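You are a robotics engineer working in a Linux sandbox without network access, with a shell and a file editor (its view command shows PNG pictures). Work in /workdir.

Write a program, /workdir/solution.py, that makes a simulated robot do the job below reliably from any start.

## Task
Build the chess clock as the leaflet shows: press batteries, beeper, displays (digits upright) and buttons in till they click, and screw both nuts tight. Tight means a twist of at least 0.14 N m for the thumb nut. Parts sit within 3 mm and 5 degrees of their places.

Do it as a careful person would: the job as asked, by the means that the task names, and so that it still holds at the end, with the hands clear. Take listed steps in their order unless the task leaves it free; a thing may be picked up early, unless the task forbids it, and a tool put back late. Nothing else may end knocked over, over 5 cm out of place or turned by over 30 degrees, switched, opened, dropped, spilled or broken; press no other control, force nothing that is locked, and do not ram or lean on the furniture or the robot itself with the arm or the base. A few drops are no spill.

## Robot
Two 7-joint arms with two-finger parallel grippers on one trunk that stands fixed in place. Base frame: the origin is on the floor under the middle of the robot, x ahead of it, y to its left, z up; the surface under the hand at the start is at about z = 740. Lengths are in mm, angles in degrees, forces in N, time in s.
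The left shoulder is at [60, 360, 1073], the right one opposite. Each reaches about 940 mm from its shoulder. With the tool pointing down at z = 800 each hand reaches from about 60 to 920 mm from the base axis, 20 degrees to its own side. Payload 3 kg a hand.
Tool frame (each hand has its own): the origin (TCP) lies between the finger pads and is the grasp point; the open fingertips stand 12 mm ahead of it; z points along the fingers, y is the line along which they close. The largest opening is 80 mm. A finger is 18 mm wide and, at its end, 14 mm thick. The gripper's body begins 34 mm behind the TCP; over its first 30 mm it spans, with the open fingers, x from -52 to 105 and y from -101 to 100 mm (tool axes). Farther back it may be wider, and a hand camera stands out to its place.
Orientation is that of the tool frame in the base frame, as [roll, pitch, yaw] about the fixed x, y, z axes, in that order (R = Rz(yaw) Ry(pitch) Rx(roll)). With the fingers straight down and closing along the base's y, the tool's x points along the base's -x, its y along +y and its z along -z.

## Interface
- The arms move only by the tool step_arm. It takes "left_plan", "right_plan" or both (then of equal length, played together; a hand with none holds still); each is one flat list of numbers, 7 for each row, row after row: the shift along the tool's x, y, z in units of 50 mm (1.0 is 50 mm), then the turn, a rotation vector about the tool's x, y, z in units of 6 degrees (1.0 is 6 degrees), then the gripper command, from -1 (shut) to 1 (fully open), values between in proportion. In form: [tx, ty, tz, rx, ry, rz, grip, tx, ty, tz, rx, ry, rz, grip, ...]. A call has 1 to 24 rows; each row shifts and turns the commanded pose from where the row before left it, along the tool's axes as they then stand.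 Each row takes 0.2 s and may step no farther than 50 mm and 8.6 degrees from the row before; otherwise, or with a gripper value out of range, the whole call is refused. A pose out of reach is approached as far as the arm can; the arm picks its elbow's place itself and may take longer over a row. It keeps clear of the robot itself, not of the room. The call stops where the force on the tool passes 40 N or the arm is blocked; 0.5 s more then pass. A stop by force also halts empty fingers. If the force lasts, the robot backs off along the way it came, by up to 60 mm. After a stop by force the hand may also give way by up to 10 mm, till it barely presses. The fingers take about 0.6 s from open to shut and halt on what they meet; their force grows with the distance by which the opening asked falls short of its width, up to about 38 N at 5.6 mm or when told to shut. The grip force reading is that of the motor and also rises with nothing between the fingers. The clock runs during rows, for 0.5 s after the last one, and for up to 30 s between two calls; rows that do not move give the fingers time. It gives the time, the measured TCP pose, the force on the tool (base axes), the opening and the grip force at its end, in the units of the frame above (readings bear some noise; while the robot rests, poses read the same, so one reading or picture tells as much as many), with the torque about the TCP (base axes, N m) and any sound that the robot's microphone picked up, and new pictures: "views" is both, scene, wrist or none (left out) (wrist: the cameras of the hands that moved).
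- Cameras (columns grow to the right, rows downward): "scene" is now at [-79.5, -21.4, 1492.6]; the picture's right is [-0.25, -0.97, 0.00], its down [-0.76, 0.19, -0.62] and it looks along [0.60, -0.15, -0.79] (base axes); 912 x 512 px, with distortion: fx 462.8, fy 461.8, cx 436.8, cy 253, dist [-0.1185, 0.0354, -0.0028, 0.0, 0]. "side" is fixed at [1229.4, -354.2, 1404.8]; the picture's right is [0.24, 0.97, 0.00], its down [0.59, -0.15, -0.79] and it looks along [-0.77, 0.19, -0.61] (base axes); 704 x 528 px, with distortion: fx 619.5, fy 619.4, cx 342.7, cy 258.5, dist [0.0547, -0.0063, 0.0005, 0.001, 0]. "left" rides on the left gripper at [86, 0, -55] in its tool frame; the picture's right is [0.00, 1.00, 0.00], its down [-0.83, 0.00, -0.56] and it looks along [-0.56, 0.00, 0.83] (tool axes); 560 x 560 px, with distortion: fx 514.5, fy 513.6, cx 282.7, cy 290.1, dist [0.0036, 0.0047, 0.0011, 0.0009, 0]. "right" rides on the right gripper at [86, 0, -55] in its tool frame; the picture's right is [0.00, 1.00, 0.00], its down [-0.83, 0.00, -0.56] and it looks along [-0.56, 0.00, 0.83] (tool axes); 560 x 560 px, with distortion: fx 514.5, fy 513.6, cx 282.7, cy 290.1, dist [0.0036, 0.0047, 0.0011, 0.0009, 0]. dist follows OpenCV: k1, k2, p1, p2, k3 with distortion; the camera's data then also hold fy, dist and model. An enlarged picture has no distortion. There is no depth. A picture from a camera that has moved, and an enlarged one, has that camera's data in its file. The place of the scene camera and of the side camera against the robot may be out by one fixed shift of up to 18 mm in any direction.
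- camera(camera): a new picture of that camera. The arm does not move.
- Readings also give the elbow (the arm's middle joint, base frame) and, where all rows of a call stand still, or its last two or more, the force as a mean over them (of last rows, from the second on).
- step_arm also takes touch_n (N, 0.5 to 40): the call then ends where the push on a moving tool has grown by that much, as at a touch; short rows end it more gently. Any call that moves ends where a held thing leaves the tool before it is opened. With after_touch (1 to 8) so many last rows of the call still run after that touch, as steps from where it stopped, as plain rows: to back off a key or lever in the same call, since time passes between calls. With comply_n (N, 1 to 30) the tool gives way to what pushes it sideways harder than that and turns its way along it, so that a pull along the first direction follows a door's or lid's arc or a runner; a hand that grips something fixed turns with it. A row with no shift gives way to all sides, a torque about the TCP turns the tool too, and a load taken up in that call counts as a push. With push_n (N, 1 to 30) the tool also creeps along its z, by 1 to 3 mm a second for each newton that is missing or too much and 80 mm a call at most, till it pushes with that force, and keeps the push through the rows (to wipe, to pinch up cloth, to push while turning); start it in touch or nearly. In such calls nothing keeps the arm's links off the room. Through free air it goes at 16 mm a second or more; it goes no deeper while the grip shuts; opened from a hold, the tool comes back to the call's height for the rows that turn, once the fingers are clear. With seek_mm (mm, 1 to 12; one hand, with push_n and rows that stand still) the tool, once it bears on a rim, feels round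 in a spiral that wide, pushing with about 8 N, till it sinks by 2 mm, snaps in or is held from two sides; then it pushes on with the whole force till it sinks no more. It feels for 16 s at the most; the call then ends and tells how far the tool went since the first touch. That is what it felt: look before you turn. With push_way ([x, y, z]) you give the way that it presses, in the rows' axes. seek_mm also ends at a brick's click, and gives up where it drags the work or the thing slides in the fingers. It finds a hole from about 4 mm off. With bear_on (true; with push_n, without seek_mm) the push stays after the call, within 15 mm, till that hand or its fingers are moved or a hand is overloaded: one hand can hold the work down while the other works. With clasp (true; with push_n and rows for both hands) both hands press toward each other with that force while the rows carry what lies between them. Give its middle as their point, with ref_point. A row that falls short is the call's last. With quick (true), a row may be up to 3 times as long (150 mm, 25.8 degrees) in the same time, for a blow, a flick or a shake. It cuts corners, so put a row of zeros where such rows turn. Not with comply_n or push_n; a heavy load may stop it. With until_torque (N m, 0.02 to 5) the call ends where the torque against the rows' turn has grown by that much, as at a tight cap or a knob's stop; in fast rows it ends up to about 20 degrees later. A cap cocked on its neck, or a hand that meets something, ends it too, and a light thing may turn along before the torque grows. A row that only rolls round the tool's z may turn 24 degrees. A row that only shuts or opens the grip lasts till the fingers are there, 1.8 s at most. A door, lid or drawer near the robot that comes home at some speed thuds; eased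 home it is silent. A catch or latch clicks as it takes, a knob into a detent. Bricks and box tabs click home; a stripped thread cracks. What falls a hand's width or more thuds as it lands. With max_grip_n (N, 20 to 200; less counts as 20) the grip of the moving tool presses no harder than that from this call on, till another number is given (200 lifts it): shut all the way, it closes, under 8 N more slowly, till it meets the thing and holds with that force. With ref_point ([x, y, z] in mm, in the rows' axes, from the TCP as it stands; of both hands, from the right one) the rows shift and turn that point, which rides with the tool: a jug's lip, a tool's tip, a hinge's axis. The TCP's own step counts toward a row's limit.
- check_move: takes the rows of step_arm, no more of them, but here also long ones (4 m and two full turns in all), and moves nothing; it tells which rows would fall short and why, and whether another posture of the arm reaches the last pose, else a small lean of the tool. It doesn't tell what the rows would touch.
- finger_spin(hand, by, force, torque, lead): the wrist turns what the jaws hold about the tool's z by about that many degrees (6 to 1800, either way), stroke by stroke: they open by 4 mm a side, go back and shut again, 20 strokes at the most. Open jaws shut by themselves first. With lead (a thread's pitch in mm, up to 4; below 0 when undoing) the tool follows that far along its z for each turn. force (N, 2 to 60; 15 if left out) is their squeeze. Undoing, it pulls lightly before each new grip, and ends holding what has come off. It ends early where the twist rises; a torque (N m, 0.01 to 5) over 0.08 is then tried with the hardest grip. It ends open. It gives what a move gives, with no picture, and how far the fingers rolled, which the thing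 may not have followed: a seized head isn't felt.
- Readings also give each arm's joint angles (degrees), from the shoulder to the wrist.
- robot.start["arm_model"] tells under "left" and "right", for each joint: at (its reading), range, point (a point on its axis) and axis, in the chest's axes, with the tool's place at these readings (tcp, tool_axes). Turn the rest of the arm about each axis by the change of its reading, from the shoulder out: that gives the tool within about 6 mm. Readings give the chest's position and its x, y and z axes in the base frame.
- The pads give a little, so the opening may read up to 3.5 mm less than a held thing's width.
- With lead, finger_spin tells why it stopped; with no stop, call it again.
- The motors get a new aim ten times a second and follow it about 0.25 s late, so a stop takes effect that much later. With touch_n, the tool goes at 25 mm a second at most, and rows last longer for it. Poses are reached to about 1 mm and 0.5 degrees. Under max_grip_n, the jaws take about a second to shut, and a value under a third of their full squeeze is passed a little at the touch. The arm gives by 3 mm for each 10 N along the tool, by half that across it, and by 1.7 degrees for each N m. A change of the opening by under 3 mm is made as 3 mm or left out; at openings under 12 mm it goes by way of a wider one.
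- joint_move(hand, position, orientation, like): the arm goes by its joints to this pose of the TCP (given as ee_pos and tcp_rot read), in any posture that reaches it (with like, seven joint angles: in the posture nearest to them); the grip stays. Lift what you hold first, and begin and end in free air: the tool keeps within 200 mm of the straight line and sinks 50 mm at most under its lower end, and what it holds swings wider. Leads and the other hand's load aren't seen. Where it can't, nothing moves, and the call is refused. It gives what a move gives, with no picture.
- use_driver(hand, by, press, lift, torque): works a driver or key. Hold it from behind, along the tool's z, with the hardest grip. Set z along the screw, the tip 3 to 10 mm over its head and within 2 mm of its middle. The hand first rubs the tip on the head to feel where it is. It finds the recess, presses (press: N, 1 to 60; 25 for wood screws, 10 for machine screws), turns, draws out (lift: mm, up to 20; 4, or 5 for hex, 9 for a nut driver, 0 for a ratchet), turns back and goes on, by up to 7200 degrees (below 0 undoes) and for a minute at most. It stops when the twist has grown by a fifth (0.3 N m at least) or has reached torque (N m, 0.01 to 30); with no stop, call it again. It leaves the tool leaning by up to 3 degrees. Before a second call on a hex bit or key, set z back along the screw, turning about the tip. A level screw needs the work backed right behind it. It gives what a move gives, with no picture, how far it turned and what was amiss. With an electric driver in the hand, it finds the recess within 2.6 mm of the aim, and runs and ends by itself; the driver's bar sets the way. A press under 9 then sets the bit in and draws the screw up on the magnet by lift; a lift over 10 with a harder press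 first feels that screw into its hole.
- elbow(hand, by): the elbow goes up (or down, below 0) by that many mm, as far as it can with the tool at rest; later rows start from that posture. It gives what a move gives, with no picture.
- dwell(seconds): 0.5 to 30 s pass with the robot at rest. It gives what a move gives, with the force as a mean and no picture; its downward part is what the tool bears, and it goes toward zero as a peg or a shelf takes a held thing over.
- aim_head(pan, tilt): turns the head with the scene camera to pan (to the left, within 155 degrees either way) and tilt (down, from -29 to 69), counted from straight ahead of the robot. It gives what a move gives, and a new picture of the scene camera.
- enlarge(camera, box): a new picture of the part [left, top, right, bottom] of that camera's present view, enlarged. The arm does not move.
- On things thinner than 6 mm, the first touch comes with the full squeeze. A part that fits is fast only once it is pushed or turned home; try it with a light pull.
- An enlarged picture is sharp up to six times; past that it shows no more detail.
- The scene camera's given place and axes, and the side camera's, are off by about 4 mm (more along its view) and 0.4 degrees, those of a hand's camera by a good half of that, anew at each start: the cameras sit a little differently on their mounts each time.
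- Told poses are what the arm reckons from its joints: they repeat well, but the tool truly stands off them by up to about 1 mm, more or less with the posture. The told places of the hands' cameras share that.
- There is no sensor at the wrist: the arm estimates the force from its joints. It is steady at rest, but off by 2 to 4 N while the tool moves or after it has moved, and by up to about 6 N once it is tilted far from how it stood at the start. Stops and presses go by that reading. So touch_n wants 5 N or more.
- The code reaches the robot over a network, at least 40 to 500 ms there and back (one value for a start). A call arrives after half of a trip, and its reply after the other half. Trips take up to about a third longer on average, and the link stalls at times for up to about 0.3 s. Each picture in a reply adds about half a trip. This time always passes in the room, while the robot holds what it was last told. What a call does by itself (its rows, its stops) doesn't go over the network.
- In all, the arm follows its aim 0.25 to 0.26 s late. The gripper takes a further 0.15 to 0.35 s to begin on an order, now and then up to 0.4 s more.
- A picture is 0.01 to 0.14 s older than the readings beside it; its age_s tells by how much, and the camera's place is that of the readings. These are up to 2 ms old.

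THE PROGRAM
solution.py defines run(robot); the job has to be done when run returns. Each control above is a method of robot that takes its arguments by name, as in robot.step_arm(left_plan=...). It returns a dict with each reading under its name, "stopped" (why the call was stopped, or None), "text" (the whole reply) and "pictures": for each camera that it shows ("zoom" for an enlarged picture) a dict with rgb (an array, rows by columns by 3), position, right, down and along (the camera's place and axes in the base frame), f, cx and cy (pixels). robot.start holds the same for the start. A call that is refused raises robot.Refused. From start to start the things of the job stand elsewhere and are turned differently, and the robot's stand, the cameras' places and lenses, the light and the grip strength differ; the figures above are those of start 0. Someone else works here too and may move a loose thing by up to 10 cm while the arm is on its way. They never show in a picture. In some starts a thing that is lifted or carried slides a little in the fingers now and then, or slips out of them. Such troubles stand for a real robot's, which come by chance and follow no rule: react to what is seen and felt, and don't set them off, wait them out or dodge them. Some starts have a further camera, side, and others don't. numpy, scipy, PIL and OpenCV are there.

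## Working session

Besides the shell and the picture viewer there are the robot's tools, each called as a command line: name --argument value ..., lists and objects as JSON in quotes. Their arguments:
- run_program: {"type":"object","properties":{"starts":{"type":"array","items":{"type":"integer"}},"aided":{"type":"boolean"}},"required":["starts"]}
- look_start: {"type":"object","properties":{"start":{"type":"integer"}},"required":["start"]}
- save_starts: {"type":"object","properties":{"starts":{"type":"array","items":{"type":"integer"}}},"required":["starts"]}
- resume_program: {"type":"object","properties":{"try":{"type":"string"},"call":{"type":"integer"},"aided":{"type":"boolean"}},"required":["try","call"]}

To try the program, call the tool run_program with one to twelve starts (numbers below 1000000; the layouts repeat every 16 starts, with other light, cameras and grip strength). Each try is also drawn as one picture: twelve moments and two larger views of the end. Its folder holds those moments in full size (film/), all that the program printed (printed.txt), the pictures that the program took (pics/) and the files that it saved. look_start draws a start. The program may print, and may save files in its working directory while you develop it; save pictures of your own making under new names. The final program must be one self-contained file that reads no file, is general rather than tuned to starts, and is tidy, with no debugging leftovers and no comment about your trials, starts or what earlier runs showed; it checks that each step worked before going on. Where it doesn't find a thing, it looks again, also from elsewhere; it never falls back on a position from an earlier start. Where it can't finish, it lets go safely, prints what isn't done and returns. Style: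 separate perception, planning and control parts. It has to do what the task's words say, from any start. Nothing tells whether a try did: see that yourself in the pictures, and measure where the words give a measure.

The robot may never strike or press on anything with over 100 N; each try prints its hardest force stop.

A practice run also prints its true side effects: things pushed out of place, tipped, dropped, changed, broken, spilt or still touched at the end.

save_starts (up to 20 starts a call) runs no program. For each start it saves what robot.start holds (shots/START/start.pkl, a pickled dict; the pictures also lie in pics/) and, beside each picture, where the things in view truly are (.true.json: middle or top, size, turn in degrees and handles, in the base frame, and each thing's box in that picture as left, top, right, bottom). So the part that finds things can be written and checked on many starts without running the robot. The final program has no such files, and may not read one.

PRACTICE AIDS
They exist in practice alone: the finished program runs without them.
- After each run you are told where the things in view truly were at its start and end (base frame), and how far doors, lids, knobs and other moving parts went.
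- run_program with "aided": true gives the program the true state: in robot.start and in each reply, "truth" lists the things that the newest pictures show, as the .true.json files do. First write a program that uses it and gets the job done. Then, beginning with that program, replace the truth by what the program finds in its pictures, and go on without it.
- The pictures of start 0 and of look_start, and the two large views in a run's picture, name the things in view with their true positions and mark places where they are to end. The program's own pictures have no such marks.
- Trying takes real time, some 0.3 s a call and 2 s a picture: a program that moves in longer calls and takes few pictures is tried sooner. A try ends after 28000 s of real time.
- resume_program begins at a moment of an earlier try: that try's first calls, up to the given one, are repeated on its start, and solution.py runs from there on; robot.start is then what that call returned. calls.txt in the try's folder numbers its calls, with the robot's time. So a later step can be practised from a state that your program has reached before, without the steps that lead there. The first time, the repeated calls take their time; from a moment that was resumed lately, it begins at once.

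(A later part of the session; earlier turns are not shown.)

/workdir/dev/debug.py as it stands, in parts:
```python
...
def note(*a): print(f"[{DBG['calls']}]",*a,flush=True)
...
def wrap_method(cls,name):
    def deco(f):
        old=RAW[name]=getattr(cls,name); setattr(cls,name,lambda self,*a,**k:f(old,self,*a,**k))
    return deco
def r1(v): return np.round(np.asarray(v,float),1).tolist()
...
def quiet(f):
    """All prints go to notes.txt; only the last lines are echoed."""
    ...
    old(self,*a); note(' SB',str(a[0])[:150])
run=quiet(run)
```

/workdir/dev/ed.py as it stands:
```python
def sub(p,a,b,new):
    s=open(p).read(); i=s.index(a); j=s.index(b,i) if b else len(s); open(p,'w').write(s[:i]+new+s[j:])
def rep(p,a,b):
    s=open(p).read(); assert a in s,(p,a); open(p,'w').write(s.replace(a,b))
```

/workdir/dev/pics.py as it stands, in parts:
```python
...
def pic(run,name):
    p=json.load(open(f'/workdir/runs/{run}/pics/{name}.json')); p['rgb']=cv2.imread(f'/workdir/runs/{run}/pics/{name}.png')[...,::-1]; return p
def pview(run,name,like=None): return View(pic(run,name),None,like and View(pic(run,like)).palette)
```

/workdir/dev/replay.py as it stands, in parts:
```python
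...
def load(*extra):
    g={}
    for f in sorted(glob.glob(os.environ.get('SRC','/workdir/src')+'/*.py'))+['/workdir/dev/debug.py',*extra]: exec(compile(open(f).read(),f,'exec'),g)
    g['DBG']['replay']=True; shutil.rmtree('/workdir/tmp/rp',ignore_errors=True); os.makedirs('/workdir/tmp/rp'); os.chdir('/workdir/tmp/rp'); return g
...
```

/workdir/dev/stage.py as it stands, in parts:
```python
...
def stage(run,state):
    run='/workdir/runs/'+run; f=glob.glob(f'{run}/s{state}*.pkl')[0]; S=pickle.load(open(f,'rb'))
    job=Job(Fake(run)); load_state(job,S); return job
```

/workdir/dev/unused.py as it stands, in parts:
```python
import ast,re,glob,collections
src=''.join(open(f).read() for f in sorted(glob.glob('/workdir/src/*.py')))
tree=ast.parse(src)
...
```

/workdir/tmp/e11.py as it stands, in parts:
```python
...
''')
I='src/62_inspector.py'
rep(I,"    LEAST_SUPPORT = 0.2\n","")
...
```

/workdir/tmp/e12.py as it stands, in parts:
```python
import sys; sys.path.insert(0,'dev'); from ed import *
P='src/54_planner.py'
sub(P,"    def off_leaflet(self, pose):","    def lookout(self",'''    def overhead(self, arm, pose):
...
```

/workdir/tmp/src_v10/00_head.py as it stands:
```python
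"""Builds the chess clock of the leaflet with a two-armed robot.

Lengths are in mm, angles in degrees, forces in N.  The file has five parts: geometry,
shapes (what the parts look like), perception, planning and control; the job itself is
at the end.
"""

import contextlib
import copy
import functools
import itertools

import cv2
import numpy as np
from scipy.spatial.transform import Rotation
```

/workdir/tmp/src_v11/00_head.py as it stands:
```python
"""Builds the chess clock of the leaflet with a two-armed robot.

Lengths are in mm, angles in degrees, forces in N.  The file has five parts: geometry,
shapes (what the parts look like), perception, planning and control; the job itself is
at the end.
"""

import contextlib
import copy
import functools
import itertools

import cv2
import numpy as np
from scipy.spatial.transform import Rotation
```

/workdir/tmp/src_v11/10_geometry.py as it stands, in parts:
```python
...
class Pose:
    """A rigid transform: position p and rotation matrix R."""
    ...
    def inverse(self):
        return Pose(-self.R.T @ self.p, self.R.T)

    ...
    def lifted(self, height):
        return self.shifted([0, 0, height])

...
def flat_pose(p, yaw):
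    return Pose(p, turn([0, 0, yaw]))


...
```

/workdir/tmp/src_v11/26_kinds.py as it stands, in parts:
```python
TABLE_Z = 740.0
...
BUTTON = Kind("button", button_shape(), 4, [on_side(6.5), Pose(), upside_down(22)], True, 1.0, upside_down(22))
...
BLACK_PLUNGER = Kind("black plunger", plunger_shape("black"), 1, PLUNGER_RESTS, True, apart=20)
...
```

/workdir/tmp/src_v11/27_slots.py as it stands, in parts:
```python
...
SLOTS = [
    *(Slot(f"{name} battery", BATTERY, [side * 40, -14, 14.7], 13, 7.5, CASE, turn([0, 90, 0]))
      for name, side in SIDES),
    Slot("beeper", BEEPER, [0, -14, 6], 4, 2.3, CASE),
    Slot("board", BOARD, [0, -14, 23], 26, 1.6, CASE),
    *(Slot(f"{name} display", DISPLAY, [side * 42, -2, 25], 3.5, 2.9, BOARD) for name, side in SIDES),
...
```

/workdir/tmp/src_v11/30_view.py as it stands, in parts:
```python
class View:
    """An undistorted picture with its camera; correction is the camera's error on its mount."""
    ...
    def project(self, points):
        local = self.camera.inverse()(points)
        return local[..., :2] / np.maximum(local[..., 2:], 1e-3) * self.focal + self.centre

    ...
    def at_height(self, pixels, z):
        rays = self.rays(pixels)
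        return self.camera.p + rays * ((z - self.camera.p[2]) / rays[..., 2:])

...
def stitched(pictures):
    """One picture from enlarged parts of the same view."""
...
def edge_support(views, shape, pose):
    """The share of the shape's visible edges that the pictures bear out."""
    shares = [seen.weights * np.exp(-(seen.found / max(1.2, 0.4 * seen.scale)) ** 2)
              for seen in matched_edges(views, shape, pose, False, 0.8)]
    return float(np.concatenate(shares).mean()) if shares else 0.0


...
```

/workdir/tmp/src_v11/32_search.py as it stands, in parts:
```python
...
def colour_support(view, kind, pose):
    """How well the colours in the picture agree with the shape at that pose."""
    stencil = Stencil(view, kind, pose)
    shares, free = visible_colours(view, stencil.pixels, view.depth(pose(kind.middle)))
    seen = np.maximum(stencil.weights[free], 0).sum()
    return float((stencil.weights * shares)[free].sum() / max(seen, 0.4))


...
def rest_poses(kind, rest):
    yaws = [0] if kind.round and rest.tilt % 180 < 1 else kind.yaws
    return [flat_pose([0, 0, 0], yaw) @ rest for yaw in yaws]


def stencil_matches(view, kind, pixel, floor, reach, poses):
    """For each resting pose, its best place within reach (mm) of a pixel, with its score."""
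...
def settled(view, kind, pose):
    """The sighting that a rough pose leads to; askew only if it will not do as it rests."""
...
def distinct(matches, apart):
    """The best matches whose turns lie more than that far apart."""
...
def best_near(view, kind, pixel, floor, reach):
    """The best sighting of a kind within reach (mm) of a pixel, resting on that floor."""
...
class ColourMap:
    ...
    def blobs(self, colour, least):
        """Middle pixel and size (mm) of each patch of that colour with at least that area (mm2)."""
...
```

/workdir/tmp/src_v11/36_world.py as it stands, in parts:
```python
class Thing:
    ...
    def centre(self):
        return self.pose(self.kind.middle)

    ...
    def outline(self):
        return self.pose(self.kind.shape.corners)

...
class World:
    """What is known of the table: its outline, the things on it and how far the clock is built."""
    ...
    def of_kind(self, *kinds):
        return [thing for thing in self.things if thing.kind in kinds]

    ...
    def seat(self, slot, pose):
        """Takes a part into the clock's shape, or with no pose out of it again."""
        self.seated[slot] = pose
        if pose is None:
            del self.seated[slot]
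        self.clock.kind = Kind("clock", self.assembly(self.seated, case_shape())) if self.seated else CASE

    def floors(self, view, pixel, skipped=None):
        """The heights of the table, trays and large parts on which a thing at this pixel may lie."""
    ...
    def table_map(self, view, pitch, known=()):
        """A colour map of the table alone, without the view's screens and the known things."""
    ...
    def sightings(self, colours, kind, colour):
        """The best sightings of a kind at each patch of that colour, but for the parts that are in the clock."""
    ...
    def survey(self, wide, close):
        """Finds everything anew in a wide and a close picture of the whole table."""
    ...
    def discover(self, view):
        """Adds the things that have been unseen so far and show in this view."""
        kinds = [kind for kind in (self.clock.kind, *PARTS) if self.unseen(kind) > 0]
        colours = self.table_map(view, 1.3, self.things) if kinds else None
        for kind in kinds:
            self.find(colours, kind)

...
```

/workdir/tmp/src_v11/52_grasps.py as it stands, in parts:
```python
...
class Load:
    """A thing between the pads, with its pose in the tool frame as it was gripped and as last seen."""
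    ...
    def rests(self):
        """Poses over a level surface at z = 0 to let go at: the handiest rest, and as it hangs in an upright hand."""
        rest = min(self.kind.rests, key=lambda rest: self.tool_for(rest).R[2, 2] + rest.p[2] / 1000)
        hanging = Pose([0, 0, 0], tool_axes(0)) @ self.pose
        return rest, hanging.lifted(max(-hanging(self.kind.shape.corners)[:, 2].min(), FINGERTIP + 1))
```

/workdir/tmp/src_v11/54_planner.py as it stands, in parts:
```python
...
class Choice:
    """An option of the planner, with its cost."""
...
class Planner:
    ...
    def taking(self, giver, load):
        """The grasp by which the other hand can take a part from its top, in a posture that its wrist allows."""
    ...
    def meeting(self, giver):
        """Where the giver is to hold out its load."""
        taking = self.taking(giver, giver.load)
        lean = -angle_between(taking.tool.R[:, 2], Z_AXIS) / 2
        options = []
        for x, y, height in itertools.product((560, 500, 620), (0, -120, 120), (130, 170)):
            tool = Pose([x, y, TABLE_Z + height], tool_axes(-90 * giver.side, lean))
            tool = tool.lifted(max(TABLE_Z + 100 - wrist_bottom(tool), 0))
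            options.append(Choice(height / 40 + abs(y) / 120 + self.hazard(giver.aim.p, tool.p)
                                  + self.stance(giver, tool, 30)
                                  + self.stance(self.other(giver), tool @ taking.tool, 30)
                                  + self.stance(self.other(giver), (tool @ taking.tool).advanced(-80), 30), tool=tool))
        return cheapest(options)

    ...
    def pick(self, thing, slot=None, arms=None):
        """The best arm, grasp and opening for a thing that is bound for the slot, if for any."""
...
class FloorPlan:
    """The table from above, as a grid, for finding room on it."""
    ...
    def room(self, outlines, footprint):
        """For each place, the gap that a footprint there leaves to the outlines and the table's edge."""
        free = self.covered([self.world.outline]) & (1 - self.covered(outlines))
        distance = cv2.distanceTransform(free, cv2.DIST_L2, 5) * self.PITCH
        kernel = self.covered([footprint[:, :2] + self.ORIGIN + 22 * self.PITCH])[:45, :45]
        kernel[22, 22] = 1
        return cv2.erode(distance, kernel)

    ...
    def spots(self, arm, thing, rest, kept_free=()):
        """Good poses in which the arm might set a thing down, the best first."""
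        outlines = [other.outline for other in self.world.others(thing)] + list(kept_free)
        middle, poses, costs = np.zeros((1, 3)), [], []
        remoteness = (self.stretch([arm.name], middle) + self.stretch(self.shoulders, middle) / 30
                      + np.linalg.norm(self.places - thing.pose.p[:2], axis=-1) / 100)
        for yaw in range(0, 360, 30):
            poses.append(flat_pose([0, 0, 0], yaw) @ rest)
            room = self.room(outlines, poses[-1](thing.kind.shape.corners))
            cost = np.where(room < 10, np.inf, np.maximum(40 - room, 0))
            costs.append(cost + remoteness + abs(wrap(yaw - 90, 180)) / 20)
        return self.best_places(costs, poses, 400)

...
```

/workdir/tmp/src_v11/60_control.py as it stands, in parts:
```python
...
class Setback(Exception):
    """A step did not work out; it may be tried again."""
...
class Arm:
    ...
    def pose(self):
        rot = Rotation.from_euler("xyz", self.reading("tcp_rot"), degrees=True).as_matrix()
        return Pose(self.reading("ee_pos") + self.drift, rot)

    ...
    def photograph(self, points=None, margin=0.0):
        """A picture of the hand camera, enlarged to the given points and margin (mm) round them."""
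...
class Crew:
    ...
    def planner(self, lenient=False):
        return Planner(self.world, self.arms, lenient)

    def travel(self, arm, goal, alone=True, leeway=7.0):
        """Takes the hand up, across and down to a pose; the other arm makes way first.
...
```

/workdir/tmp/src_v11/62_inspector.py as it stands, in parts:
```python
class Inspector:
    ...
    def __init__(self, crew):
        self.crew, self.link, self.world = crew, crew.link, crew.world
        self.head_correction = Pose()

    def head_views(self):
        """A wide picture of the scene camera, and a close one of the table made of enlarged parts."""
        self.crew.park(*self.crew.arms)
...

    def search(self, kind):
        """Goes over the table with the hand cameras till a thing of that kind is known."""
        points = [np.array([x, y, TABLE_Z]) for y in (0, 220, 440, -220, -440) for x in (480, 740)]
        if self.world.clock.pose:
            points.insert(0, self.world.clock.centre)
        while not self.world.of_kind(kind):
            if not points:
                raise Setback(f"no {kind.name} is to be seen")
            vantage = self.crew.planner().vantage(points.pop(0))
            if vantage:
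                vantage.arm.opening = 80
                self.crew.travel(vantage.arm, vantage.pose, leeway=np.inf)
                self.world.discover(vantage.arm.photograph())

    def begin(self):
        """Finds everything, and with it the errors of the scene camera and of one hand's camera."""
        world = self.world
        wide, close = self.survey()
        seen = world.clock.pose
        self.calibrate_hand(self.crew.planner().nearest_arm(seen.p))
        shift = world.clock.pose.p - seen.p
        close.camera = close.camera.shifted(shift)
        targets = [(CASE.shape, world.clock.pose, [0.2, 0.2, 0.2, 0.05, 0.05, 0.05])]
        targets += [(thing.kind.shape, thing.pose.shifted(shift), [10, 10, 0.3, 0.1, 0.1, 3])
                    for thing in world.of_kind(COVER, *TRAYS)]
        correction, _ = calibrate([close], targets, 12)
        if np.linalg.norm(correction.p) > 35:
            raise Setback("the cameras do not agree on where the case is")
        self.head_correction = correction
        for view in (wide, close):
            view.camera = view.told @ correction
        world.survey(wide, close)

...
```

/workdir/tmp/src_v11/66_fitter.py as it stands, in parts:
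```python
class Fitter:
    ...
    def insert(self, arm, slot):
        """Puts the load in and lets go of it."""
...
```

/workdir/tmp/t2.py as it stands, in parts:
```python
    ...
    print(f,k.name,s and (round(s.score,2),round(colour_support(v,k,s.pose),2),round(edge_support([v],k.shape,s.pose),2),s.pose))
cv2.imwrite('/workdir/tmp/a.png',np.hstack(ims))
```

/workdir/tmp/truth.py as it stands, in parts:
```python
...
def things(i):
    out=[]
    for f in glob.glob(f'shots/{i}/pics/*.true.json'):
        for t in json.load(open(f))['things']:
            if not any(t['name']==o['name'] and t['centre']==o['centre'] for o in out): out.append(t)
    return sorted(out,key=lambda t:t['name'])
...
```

```bash
cd /workdir && cat > tmp/fp.py <<'E'
import sys,glob,json,cv2,numpy as np
g=globals()
for f in sorted(glob.glob('/workdir/src/*.py')): exec(compile(open(f).read(),f,'exec'),g)
def pic(run,name):
    j=json.load(open(f'/workdir/runs/{run}/pics/{name}.json')); j['rgb']=cv2.imread(f'/workdir/runs/{run}/pics/{name}.png')[...,::-1]; return j
run='056_start2017'
for first in (893,921,1008):
    wide=View(pic(run,f'{first}_scene'),Pose()); tiles=[]; n=first+1
    while glob.glob(f'/workdir/runs/{run}/pics/{n}_zoom.json'): tiles.append(pic(run,f'{n}_zoom')); n+=1
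    close=View(stitched(tiles),Pose(),wide.palette)
    W=World([])
    for s in SLOTS[:-1]: W.seat(s,s.pose)
    W.survey(wide,close)
    print(first,[(t.kind.name,t.centre.round().tolist()) for t in W.things]); 
    colours=W.table_map(close,1.3,W.things)
    print(' blobs',[(close.at_height(p,TABLE_Z+10).round().tolist(),round(s)) for p,s in colours.blobs('black',0.06*BLACK_PLUNGER.span**2)],0.06*BLACK_PLUNGER.span**2)
    px=close.project(np.array([430,-345,TABLE_Z+15.]))
    for p,s in colours.blobs('black',10):
        for fl in W.floors(close,p):
            b=best_near(close,BLACK_PLUNGER,p,fl,14); print('  ',close.at_height(p,TABLE_Z+10).round(),round(s),fl,b and (round(b.score,2),round(b.pose.tilt),round(colour_support(close,BLACK_PLUNGER,b.pose),2),round(edge_support([close],BLACK_PLUNGER.shape,b.pose),2)))
    x,y=px.astype(int); cv2.imwrite('/workdir/tmp/a.png',cv2.resize(stitched(tiles)['rgb'][y-90:y+90,x-120:x+120,::-1],None,fx=4,fy=4))
print(W.outline.round().tolist())
v=View(pic(run,'913_left'),Pose()); W.things=[t for t in W.things if t.kind is not BLACK_PLUNGER]
colours=W.table_map(v,1.3,W.things)
for s in W.sightings(colours,BLACK_PLUNGER,'black'): print('913',s.pose.p.round(),round(s.pose.tilt),round(s.score,2),round(colour_support(v,BLACK_PLUNGER,s.pose),2),round(edge_support([v],BLACK_PLUNGER.shape,s.pose),2), cv2.pointPolygonTest(W.outline,s.pose(BLACK_PLUNGER.middle)[:2],True))
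E
python tmp/fp.py; grep -n "def plunger_shape" -A14 src/25_parts.py; grep -n "def colour_weights" -A22 src/28_palette.py
```

```text
893 [('leaflet', [834.0, 61.0, 873.0]), ('square tray', [602.0, 256.0, 749.0]), ('long tray', [510.0, -297.0, 749.0]), ('clock', [555.0, -39.0, 777.0])]
 blobs [([1083.0, -387.0, 750.0], 499), ([1087.0, 403.0, 750.0], 89), ([1087.0, 547.0, 750.0], 70), ([637.0, 620.0, 750.0], 505), ([538.0, 17.0, 750.0], 129), ([493.0, -154.0, 750.0], 118), ([463.0, -263.0, 750.0], 21), ([369.0, -199.0, 750.0], 144)] 140.22000000000003
   [1083. -387.  750.] 499 740.0 (0.33, 97, 0.45, 0.42)
   [1087.  403.  750.] 89 740.0 (0.19, 0, 0.22, 0.15)
   [1089.  509.  750.] 9 740.0 (0.16, 0, 0.17, 0.16)
   [1088.  496.  750.] 5 740.0 (0.14, 74, 0.19, 0.14)
   [1087.  547.  750.] 70 740.0 (0.17, 0, 0.18, 0.16)
   [1088.  598.  750.] 9 740.0 (0.28, 90, 0.49, 0.19)
   [637. 620. 750.] 505 740.0 (0.3, 0, 0.55, 0.06)
   [821. 296. 750.] 25 740.0 (0.35, 90, 0.63, 0.19)
   [538.  17. 750.] 129 740.0 (0.4, 92, 0.69, 0.34)
   [ 493. -154.  750.] 118 740.0 (0.16, 74, 0.23, 0.14)
   [ 463. -263.  750.] 21 748.0 (0.4, 74, 0.47, 0.4)
   [482. 196. 750.] 13 740.0 None
   [ 426. -263.  750.] 10 740.0 (0.37, 74, 0.55, 0.25)
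   [ 427. -236.  750.] 6 740.0 (0.33, 74, 0.46, 0.25)
   [ 427. -249.  750.] 8 740.0 (0.37, 74, 0.55, 0.25)
   [ 427. -208.  750.] 11 740.0 None
   [ 426. -224.  750.] 5 740.0 None
   [ 427. -182.  750.] 9 740.0 (0.17, 90, 0.22, 0.24)
   [ 427. -194.  750.] 8 740.0 None
   [ 427. -168.  750.] 11 740.0 (0.17, 90, 0.22, 0.24)
   [ 369. -199.  750.] 144 740.0 (0.37, 60, 0.52, 0.38)
   [ 368. -108.  750.] 4 740.0 (0.17, 74, 0.3, 0.09)
   [ 368. -121.  750.] 14 740.0 (0.31, 60, 0.4, 0.38)
   [370. 450. 750.] 13 740.0 (0.25, 74, 0.53, 0.03)
   [372. 491. 750.] 62 740.0 (0.27, 74, 0.54, 0.05)
   [373. 534. 750.] 10 740.0 (0.26, 90, 0.55, 0.09)
921 [('leaflet', [834.0, 61.0, 873.0]), ('square tray', [602.0, 256.0, 749.0]), ('long tray', [510.0, -297.0, 749.0]), ('clock', [555.0, -39.0, 777.0])]
 blobs [([1082.0, -387.0, 750.0], 499), ([1088.0, 410.0, 750.0], 108), ([1087.0, 549.0, 750.0], 95), ([649.0, 620.0, 750.0], 490), ([538.0, 17.0, 750.0], 128), ([494.0, -154.0, 750.0], 119), ([462.0, -263.0, 750.0], 21), ([369.0, -186.0, 750.0], 118)] 140.22000000000003
   [1082. -387.  750.] 499 740.0 (0.33, 98, 0.46, 0.41)
   [1088.  410.  750.] 108 740.0 (0.18, 0, 0.21, 0.15)
   [1087.  549.  750.] 95 740.0 (0.16, 0, 0.18, 0.15)
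   [649. 620. 750.] 490 740.0 (0.31, 0, 0.56, 0.06)
   [819. 296. 750.] 27 740.0 (0.36, 90, 0.65, 0.19)
   [538.  17. 750.] 128 740.0 (0.43, 91, 0.71, 0.37)
   [ 494. -154.  750.] 119 740.0 (0.17, 74, 0.25, 0.14)
   [ 462. -263.  750.] 21 748.0 (0.47, 90, 0.53, 0.52)
   [482. 190. 750.] 6 740.0 None
   [ 426. -263.  750.] 7 740.0 (0.37, 74, 0.55, 0.25)
   [ 426. -249.  750.] 5 740.0 (0.37, 74, 0.55, 0.26)
   [ 427. -208.  750.] 11 740.0 None
   [ 426. -223.  750.] 6 740.0 None
   [ 427. -181.  750.] 8 740.0 (0.17, 90, 0.22, 0.24)
   [ 427. -194.  750.] 11 740.0 None
   [ 427. -168.  750.] 11 740.0 (0.17, 90, 0.22, 0.24)
   [ 369. -262.  750.] 26 740.0 (0.34, 60, 0.42, 0.41)
   [ 369. -186.  750.] 118 740.0 (0.38, 60, 0.53, 0.39)
1008 [('leaflet', [834.0, 61.0, 873.0]), ('square tray', [602.0, 256.0, 749.0]), ('long tray', [510.0, -297.0, 749.0]), ('clock', [555.0, -39.0, 777.0])]
 blobs [([1082.0, -386.0, 750.0], 499), ([1087.0, 410.0, 750.0], 105), ([1087.0, 550.0, 750.0], 95), ([643.0, 620.0, 750.0], 507), ([538.0, 17.0, 750.0], 128), ([493.0, -154.0, 750.0], 118), ([463.0, -263.0, 750.0], 21), ([370.0, -202.0, 750.0], 140)] 140.22000000000003
   [1082. -386.  750.] 499 740.0 (0.31, 90, 0.42, 0.32)
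   [1087.  410.  750.] 105 740.0 (0.18, 0, 0.22, 0.15)
   [1087.  550.  750.] 95 740.0 (0.17, 0, 0.19, 0.14)
   [643. 620. 750.] 507 740.0 (0.31, 0, 0.55, 0.06)
   [816. 295. 750.] 27 740.0 (0.35, 90, 0.64, 0.17)
   [538.  17. 750.] 128 740.0 (0.42, 92, 0.7, 0.37)
   [ 493. -154.  750.] 118 740.0 (0.18, 74, 0.25, 0.17)
   [ 463. -263.  750.] 21 748.0 (0.46, 90, 0.53, 0.51)
   [482. 199. 750.] 8 740.0 None
   [481. 189. 750.] 7 740.0 None
   [496. 359. 750.] 10 740.0 None
   [ 426. -263.  750.] 8 740.0 (0.38, 74, 0.56, 0.26)
   [ 426. -235.  750.] 5 740.0 (0.36, 74, 0.54, 0.24)
   [ 427. -248.  750.] 6 740.0 (0.37, 74, 0.55, 0.26)
   [ 427. -208.  750.] 11 740.0 None
   [ 426. -223.  750.] 7 740.0 None
   [ 427. -175.  750.] 24 740.0 (0.17, 90, 0.22, 0.23)
   [ 427. -194.  750.] 11 740.0 None
   [ 370. -202.  750.] 140 740.0 (0.37, 60, 0.51, 0.38)
   [370. 447. 750.] 8 740.0 (0.26, 74, 0.52, 0.05)
   [372. 485. 750.] 72 740.0 (0.27, 74, 0.55, 0.06)
[[1104.0, -613.0], [1104.0, -542.0], [1103.0, -272.0], [1099.0, 476.0], [1098.0, 594.0], [1095.0, 623.0], [1082.0, 626.0], [1051.0, 628.0], [831.0, 628.0], [482.0, 627.0], [389.0, 626.0], [386.0, 625.0], [384.0, 624.0], [380.0, 618.0], [380.0, 611.0], [379.0, 601.0], [369.0, 385.0], [371.0, -541.0], [373.0, -666.0], [378.0, -677.0], [381.0, -682.0], [384.0, -683.0], [390.0, -687.0], [400.0, -687.0], [484.0, -689.0], [811.0, -692.0], [1073.0, -693.0], [1081.0, -692.0], [1089.0, -691.0], [1097.0, -686.0], [1097.0, -678.0], [1099.0, -661.0], [1103.0, -621.0]]
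913 [569.  73. 744.] 74 0.4 0.7 0.16 190.25567517157444
913 [626. 351. 752.] 74 0.37 0.62 0.18 250.67964823189558
115:def plunger_shape(colour):
116-    shape = Shape(colour, 1.0)
117-    shape.lathe(0, 0, [(3, 0), (4, 1.3), (4, 25)], [1], "any")
118-    shape.lathe(0, 0, [(11, 25), (11, 35), (9, 37)], [0, 1, 2])
119-    return shape
120-
121-
122-def rocker_shape():
123-    """Origin in the middle of the axle, which runs along y."""
124-    shape = Shape("white", 2.0)
125-    shape.block(0, 0, 119.9, 9.9, -5, 5, radius=0.75)
126-    shape.rect(0, 0, 119.9, 9.9, -5, radius=-0.75)
127-    shape.box(0, 0, 4, 20, -2, 2, "any")
128-    shape.spacing = 0.6
129-    for x, z, side in itertools.product((-2, 2), (-2, 2), (-1, 1)):
86:def colour_weights(names, own):
87-    """Turns colour names into weights on COLOURS; the ground round a part is 'not its own'."""
88-    weights = (np.asarray(names)[..., None] == np.array(COLOURS)).astype(np.float32)
89-    weights[np.isin(names, ("", "other")), COLOURS.index(own)] = -1
90-    return weights
91-
92-
```

View /workdir/tmp/a.png

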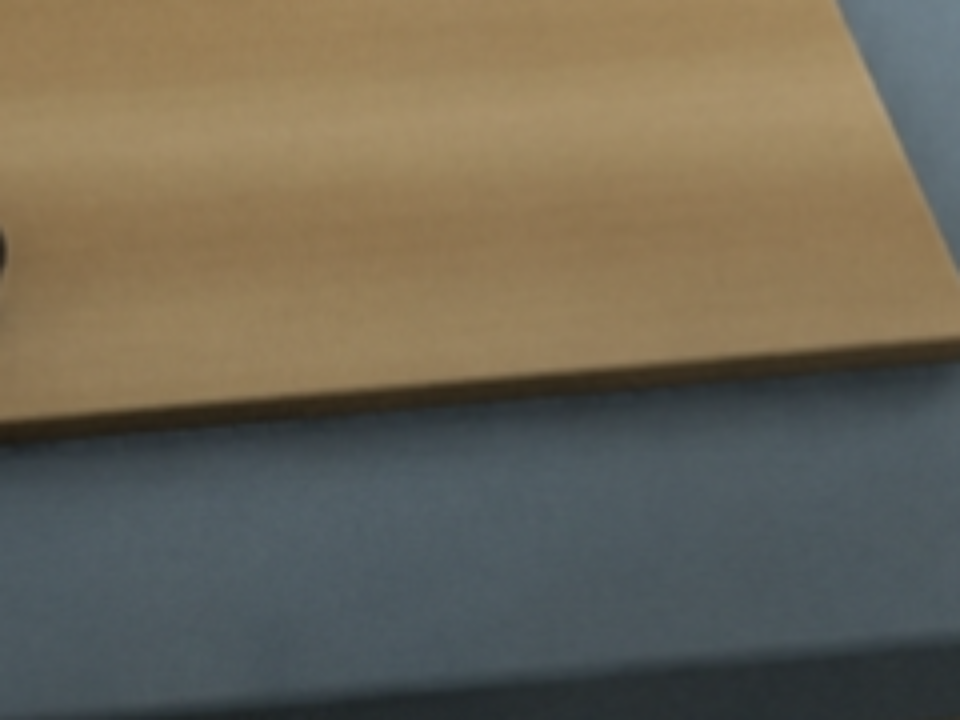

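```bash
cd /workdir && cat > tmp/fp2.py <<'E'
exec(open('/workdir/tmp/fp.py').read().split("for first in")[0])
first=921
wide=View(pic(run,f'{first}_scene'),Pose()); tiles=[]; n=first+1
while glob.glob(f'/workdir/runs/{run}/pics/{n}_zoom.json'): tiles.append(pic(run,f'{n}_zoom')); n+=1
st=stitched(tiles); close=View(st,Pose(),wide.palette)
K=BLACK_PLUNGER; px=close.project(np.array([462,-263,750.])); x,y=px.astype(int); out=[]
for rest in K.rests:
    m=distinct(stencil_matches(close,K,px,748,14,rest_poses(K,rest)),K.apart)[:1]
    for sc,pose in m:
        s=settled(close,K,pose); print(round(rest.tilt),round(sc,2),round(s.score,2),round(s.pose.tilt),round(colour_support(close,K,s.pose),2),round(edge_support([close],K.shape,s.pose),2),s.pose.p.round())
        im=cv2.resize(st['rgb'][y-60:y+40,x-50:x+50,::-1],None,fx=4,fy=4,interpolation=cv2.INTER_CUBIC)
        for p in close.project(s.pose(K.shape.points)): cv2.circle(im,tuple(int(v) for v in (p-[x-50,y-60]+.5)*4),1,(0,255,0))
        out.append(im)
cv2.imwrite('/workdir/tmp/a.png',np.hstack(out))
E
python tmp/fp2.py; grep -n "def edge_support" -A25 src/30_view.py; grep -n "def lathe" -A28 src/20_shape.py
```

```text
0 0.49 0.34 0 0.46 0.21 [ 439. -253.  748.]
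74 0.57 0.4 74 0.56 0.23 [ 432. -242.  752.]
90 0.57 0.36 90 0.55 0.17 [ 482. -242.  759.]
180 0.57 0.37 176 0.49 0.35 [ 464. -263.  785.]
217:def edge_support(views, shape, pose):
218-    """The share of the shape's visible edges that the pictures bear out."""
219-    shares = [seen.weights * np.exp(-(seen.found / max(1.2, 0.4 * seen.scale)) ** 2)
220-              for seen in matched_edges(views, shape, pose, False, 0.8)]
221-    return float(np.concatenate(shares).mean()) if shares else 0.0
222-
223-
224-def vote(views, shape, pose, spread):
225-    """The pose, within about that spread, at which most of the shape's edges fall on the pictures'."""
226-    spread, pitch, half = np.asarray(spread, float), 0.15, 40
227-    edges = [seen for seen in (Edges(view, shape, pose) for view in views) if len(seen)]
228-    if not edges:
229-        return pose
230-    table = np.vstack([seen.evidence(half * pitch * seen.scale - 1e-6, pitch * seen.scale) for seen in edges])
231-    slopes = np.vstack([seen.slopes(pose) / seen.scale for seen in edges])
232-    every = len(table) // 400 + 1
233-    table, slopes = table[::every], slopes[::every]
234-    random, rows = np.random.default_rng(0), np.arange(len(table))
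235-    best, scatter = np.zeros((1, 6)), np.diag(spread ** 2)
236-    for blur in (0.7, 0.5, 0.35, 0.25, 0.2):
237-        blurred = np.max([np.roll(table, step, 1) * np.exp(-0.5 * (step * pitch / blur) ** 2)
238-                          for step in range(-9, 10)], 0)
239-        steps = best[random.integers(len(best), size=3000)] + random.multivariate_normal(np.zeros(6), scatter, 3000)
240-        steps = np.vstack([best, np.zeros(6), steps])
241-        columns = np.round(steps @ slopes.T / pitch).astype(int).clip(-half, half) + half
242-        scores = blurred[rows, columns].mean(1) - 0.004 * ((steps / spread) ** 2).sum(1)
80:    def lathe(self, x, y, profile, rims, colour=None):
81-        """A solid of revolution from (radius, z) corners, z rising; rims are those that show."""
82-        for index in rims:
83-            self.ring(x, y, *profile[index])
84-        for (r0, z0), (r1, z1) in zip(profile, profile[1:]):
85-            if z1 > z0:
86-                self.rod(x, y, min(r0, r1), z0, z1, colour)
87-            if z1 - z0 > 1.5:
88-                self.flanks.append((x, y, (r0, z0), (r1, z1)))
89-
90-    def include(self, other, pose):
91-        """Adds another shape at a pose that is square to this one's axes, or nearly so."""
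92-        for number in np.unique(other.curve_of):
93-            own = other.curve_of == number
94-            self._curve(pose(other.points[own]), other.tangents[own] @ pose.R.T, other.fillets[own] @ pose.R.T)
95-        boxes = list(zip(other.boxes, other.box_colours))
96-        for (x, y, radius, low, high), colour in zip(other.rods, other.rod_colours):
97-            if pose.tilt < 10:
98-                self.rod(*pose([x, y, 0])[:2], radius, low + pose.p[2], high + pose.p[2], colour)
99-            else:
100-                half = 0.8 * radius
101-                boxes.append((np.array([[x - half, y - half, low], [x + half, y + half, high]]), colour))
102-        for corners, colour in boxes:
103-            middle, size = pose(corners.mean(0)), np.abs(pose.R.round()) @ (corners[1] - corners[0])
104-            self.box(*middle[:2], *size[:2], middle[2] - size[2] / 2, middle[2] + size[2] / 2, colour)
105-        if pose.tilt < 10:
106-            self.flanks += [(*pose([x, y, 0])[:2], (r0, z0 + pose.p[2]), (r1, z1 + pose.p[2]))
107-                            for x, y, (r0, z0), (r1, z1) in other.flanks]
108-
```

View /workdir/tmp/a.png

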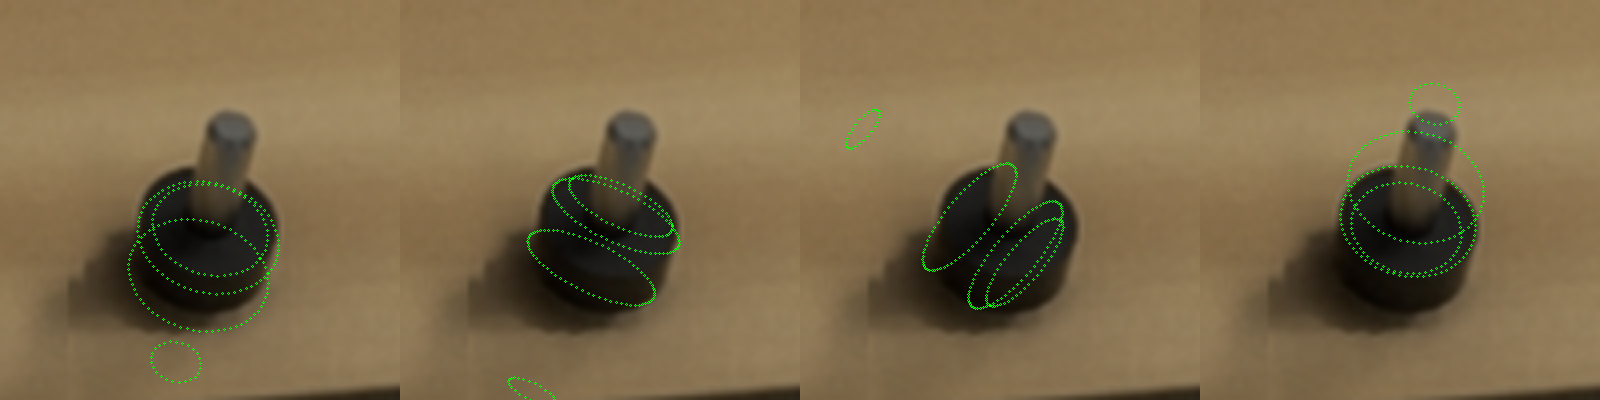

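```bash
cd /workdir && grep -n "def hand_shape" -B2 -A22 src/*.py | cut -d- -f2- | cut -c1-150; grep -n "def tool_axes" -A6 src/10_geometry.py; python - <<'E'
import sys; sys.path.insert(0,'dev')
from ed import *
sub('src/62_inspector.py','    def search(self','    def begin(self','''    def search(self, kind):
        """Goes on over the table with the hand cameras till a thing of that kind is known."""
        points = [np.array([x, y, TABLE_Z]) for y in (0, 220, 440, -220, -440) for x in (480, 740)]
        if self.world.clock.pose:
            points.insert(0, self.world.clock.centre)
        last = self.looks[kind] + len(points)
        while not self.world.of_kind(kind):
            if self.looks[kind] == last:
                raise Setback(f"no {kind.name} is to be seen")
            vantage = self.crew.planner().vantage(points[self.looks[kind] % len(points)])
            self.looks[kind] += 1
            if vantage:
                vantage.arm.opening = 80
                self.crew.travel(vantage.arm, vantage.pose, leeway=np.inf)
                self.world.discover(vantage.arm.photograph())

''')
rep('src/62_inspector.py','''        self.head_correction = Pose()

''','''        self.head_correction = Pose()
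        self.looks = collections.Counter()  # for each kind, how many places have been searched

''')
rep('src/00_head.py','import contextlib','import collections\nimport contextlib')
rep('src/54_planner.py','(0, -120, 120), (130, 170)):','(0, -120, 120), (80, 130, 170)):')
rep('src/54_planner.py','Choice(height / 40 + abs(y)','Choice(height / 30 + abs(y)')
rep('src/54_planner.py','''        for yaw in range(0, 360, 30):
            poses.append(flat_pose([0, 0, 0], yaw) @ rest)''','''        brink = np.maximum(80 - self.room([], middle), 0) / 10
        for yaw in range(0, 360, 30):
            poses.append(flat_pose([0, 0, 0], yaw) @ rest)''')
rep('src/54_planner.py','costs.append(cost + remoteness + abs','costs.append(cost + remoteness + brink + abs')
E
```

```text
178-
179-@functools.cache
src/25_parts.py:180:def hand_shape(opening):
181-    """The fingers with the gripper's body, its camera and the wrist."""
182-    shape = Shape("black", 10.0)
183-    shape.include(fingers_shape(opening), Pose())
184-    shape.block(0, 0, 46, 202, -44, -34)
185-    shape.block(0, 0, 62, 202, -112, -44)
186-    shape.block(-40, 0, 24, 40, -86, -45)
187-    shape.block(93, 0, 32, 30, -88, -52)
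188-    shape.block(55, 0, 60, 12, -102, -70)
189-    shape.block(0, 0, 96, 184, -150, -112)
190-    shape.lathe(0, 0, [(65, -270), (65, -150)], [0, 1])
191-    return shape
192-
193-
108:def tool_axes(yaw, lean=0.0):
109-    """Fingers down. At yaw 0 the hand camera is nearest the robot; lean raises the camera."""
110-    return turn([0, 0, yaw]) @ np.diag([-1.0, 1.0, -1.0]) @ turn([0, lean, 0])
111-
112-
```

```bash
cd /workdir && sed -i 's/(80, 130, 170)):/(85, 130, 170)):/' src/54_planner.py && python - <<'E'
import sys; sys.path.insert(0,'dev')
from ed import *
s=open('dev/debug.py').read()
if "'meeting'" not in s:
    rep('dev/debug.py',"run=quiet(run)","""@wrap_method(Planner,'meeting')
def _(old,self,giver):
    m=old(self,giver); note(' meeting',m and r1(m.tool.p),m and round(m.cost,1)); return m
run=quiet(run)""")
E
cat tmp/stress.py; dev/mk.sh dev/debug.py tmp/first.py; cat > tmp/t1.py <<'E'
import sys; sys.path.insert(0,'/workdir/dev')
from stage import *
for run,st in (('054_start148','0053'),('054_start151','0')):
    f=sorted(glob.glob(f'/workdir/runs/{run}/s*_begun.pkl'))[0]
    job=stage(run,f.split('/')[-1][1:5]); W=job.world
    for thing in W.of_kind(BUTTON)[:2]:
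        P=job.crew.planner(); slot=next(s for s in SLOTS if s.kind is BUTTON); pick=P.pick(thing,slot); arm=pick.arm
        arm.load=Load(thing,pick.grasp.pose.inverse(),pick.grasp.width); arm.aim=pick.tool.lifted(30); W.things.remove(thing)
        t=time.time(); m=job.crew.planner().meeting(arm) if job.crew.planner().taking(arm,arm.load) else None; print(m and (m.tool.p.round(),m.cost),time.time()-t)
        t=time.time(); sp=FloorPlan(W,job.crew.arms).spots(arm,thing,BUTTON.rests[0]); print([p.p.round().tolist() for p in sp[:2]],time.time()-t, cv2.pointPolygonTest(W.outline,sp[0].p[:2],True))
        arm.load=None; W.things.append(thing)
E
python tmp/t1.py
```

```text
# ---- stress layer: forced drops during carries
import random as _random
_rng=_random.Random()
@wrap_method(Handler,'pick_up')
def _(old,self,things,slot=None):
    DBG['slip']=None
    arm=old(self,things,slot); k=arm.load.kind
    if 'seed' not in DBG: DBG['seed']=1; _rng.seed(str(r1(self.world.clock.pose.p)))
    if slot and _rng.random()<P_DROP: DBG['slip']=_rng.randint(2,17)
    return arm
_play=Arm.play
def _stress_play(self,poses,**options):
    n=DBG.get('slip')
    if n is None or not self.load or options: return _play(self,poses,**options)
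    if len(poses)<=n: DBG['slip']=n-len(poses); return _play(self,poses,**options)
    DBG['slip']=None; first=max(0,n-20)
    if first:
        s=_play(self,poses[:first])
        if s: return s
    part=poses[first:n+4]; plan=[]
    for i,(last,pose) in enumerate(zip([self.aim,*part],part)):
        step=last.inverse()@pose; o=0 if first+i<n else min(self.load.width+5,80)
        plan+=[float(v) for v in (*step.p/50,*turn_of(step.R)/6,o/40-1)]
    kind=self.load.kind; self.opening=min(self.load.width+5,80)
    self.command('step_arm',part[-1],**{f'{self.name}_plan':plan}); self.load=None; self.aim=self.pose
    at=poses[min(n+1,len(poses)-1)].p; W=DBG['job'].world
    note(' DROP',kind.name,r1(at-[0,0,740]),'clock frame',r1(W.clock.pose.inverse()(at)[:2]))
    return 'forced drop: the held thing left the tool'
Arm.play=_stress_play
P_DROP=0.25
None 0.0026383399963378906
[[660.0, -160.0, 746.0], [710.0, -70.0, 746.0]] 0.019636869430541992 254.9364047237472
[56]  meeting [500.0, -120.0, 825.0] 12.6
(array([ 500., -120.,  825.]), np.float64(12.619496008234382)) 0.3983745574951172
[[660.0, -160.0, 746.0], [660.0, -170.0, 746.0]] 0.018855571746826172 254.9364047237472
[201]  meeting [620.0, -120.0, 825.0] 11.7
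(array([ 620., -120.,  825.]), np.float64(11.657697154039791)) 0.34171557426452637
[[740.0, -70.0, 746.0], [750.0, -80.0, 746.0]] 0.01525115966796875 232.95108185363537
[201]  meeting [620.0, 120.0, 825.0] 11.0
(array([620., 120., 825.]), np.float64(11.03700296329212)) 0.3299567699432373
[[660.0, 390.0, 746.0], [660.0, 400.0, 746.0]] 0.014565706253051758 151.40686076670787
```

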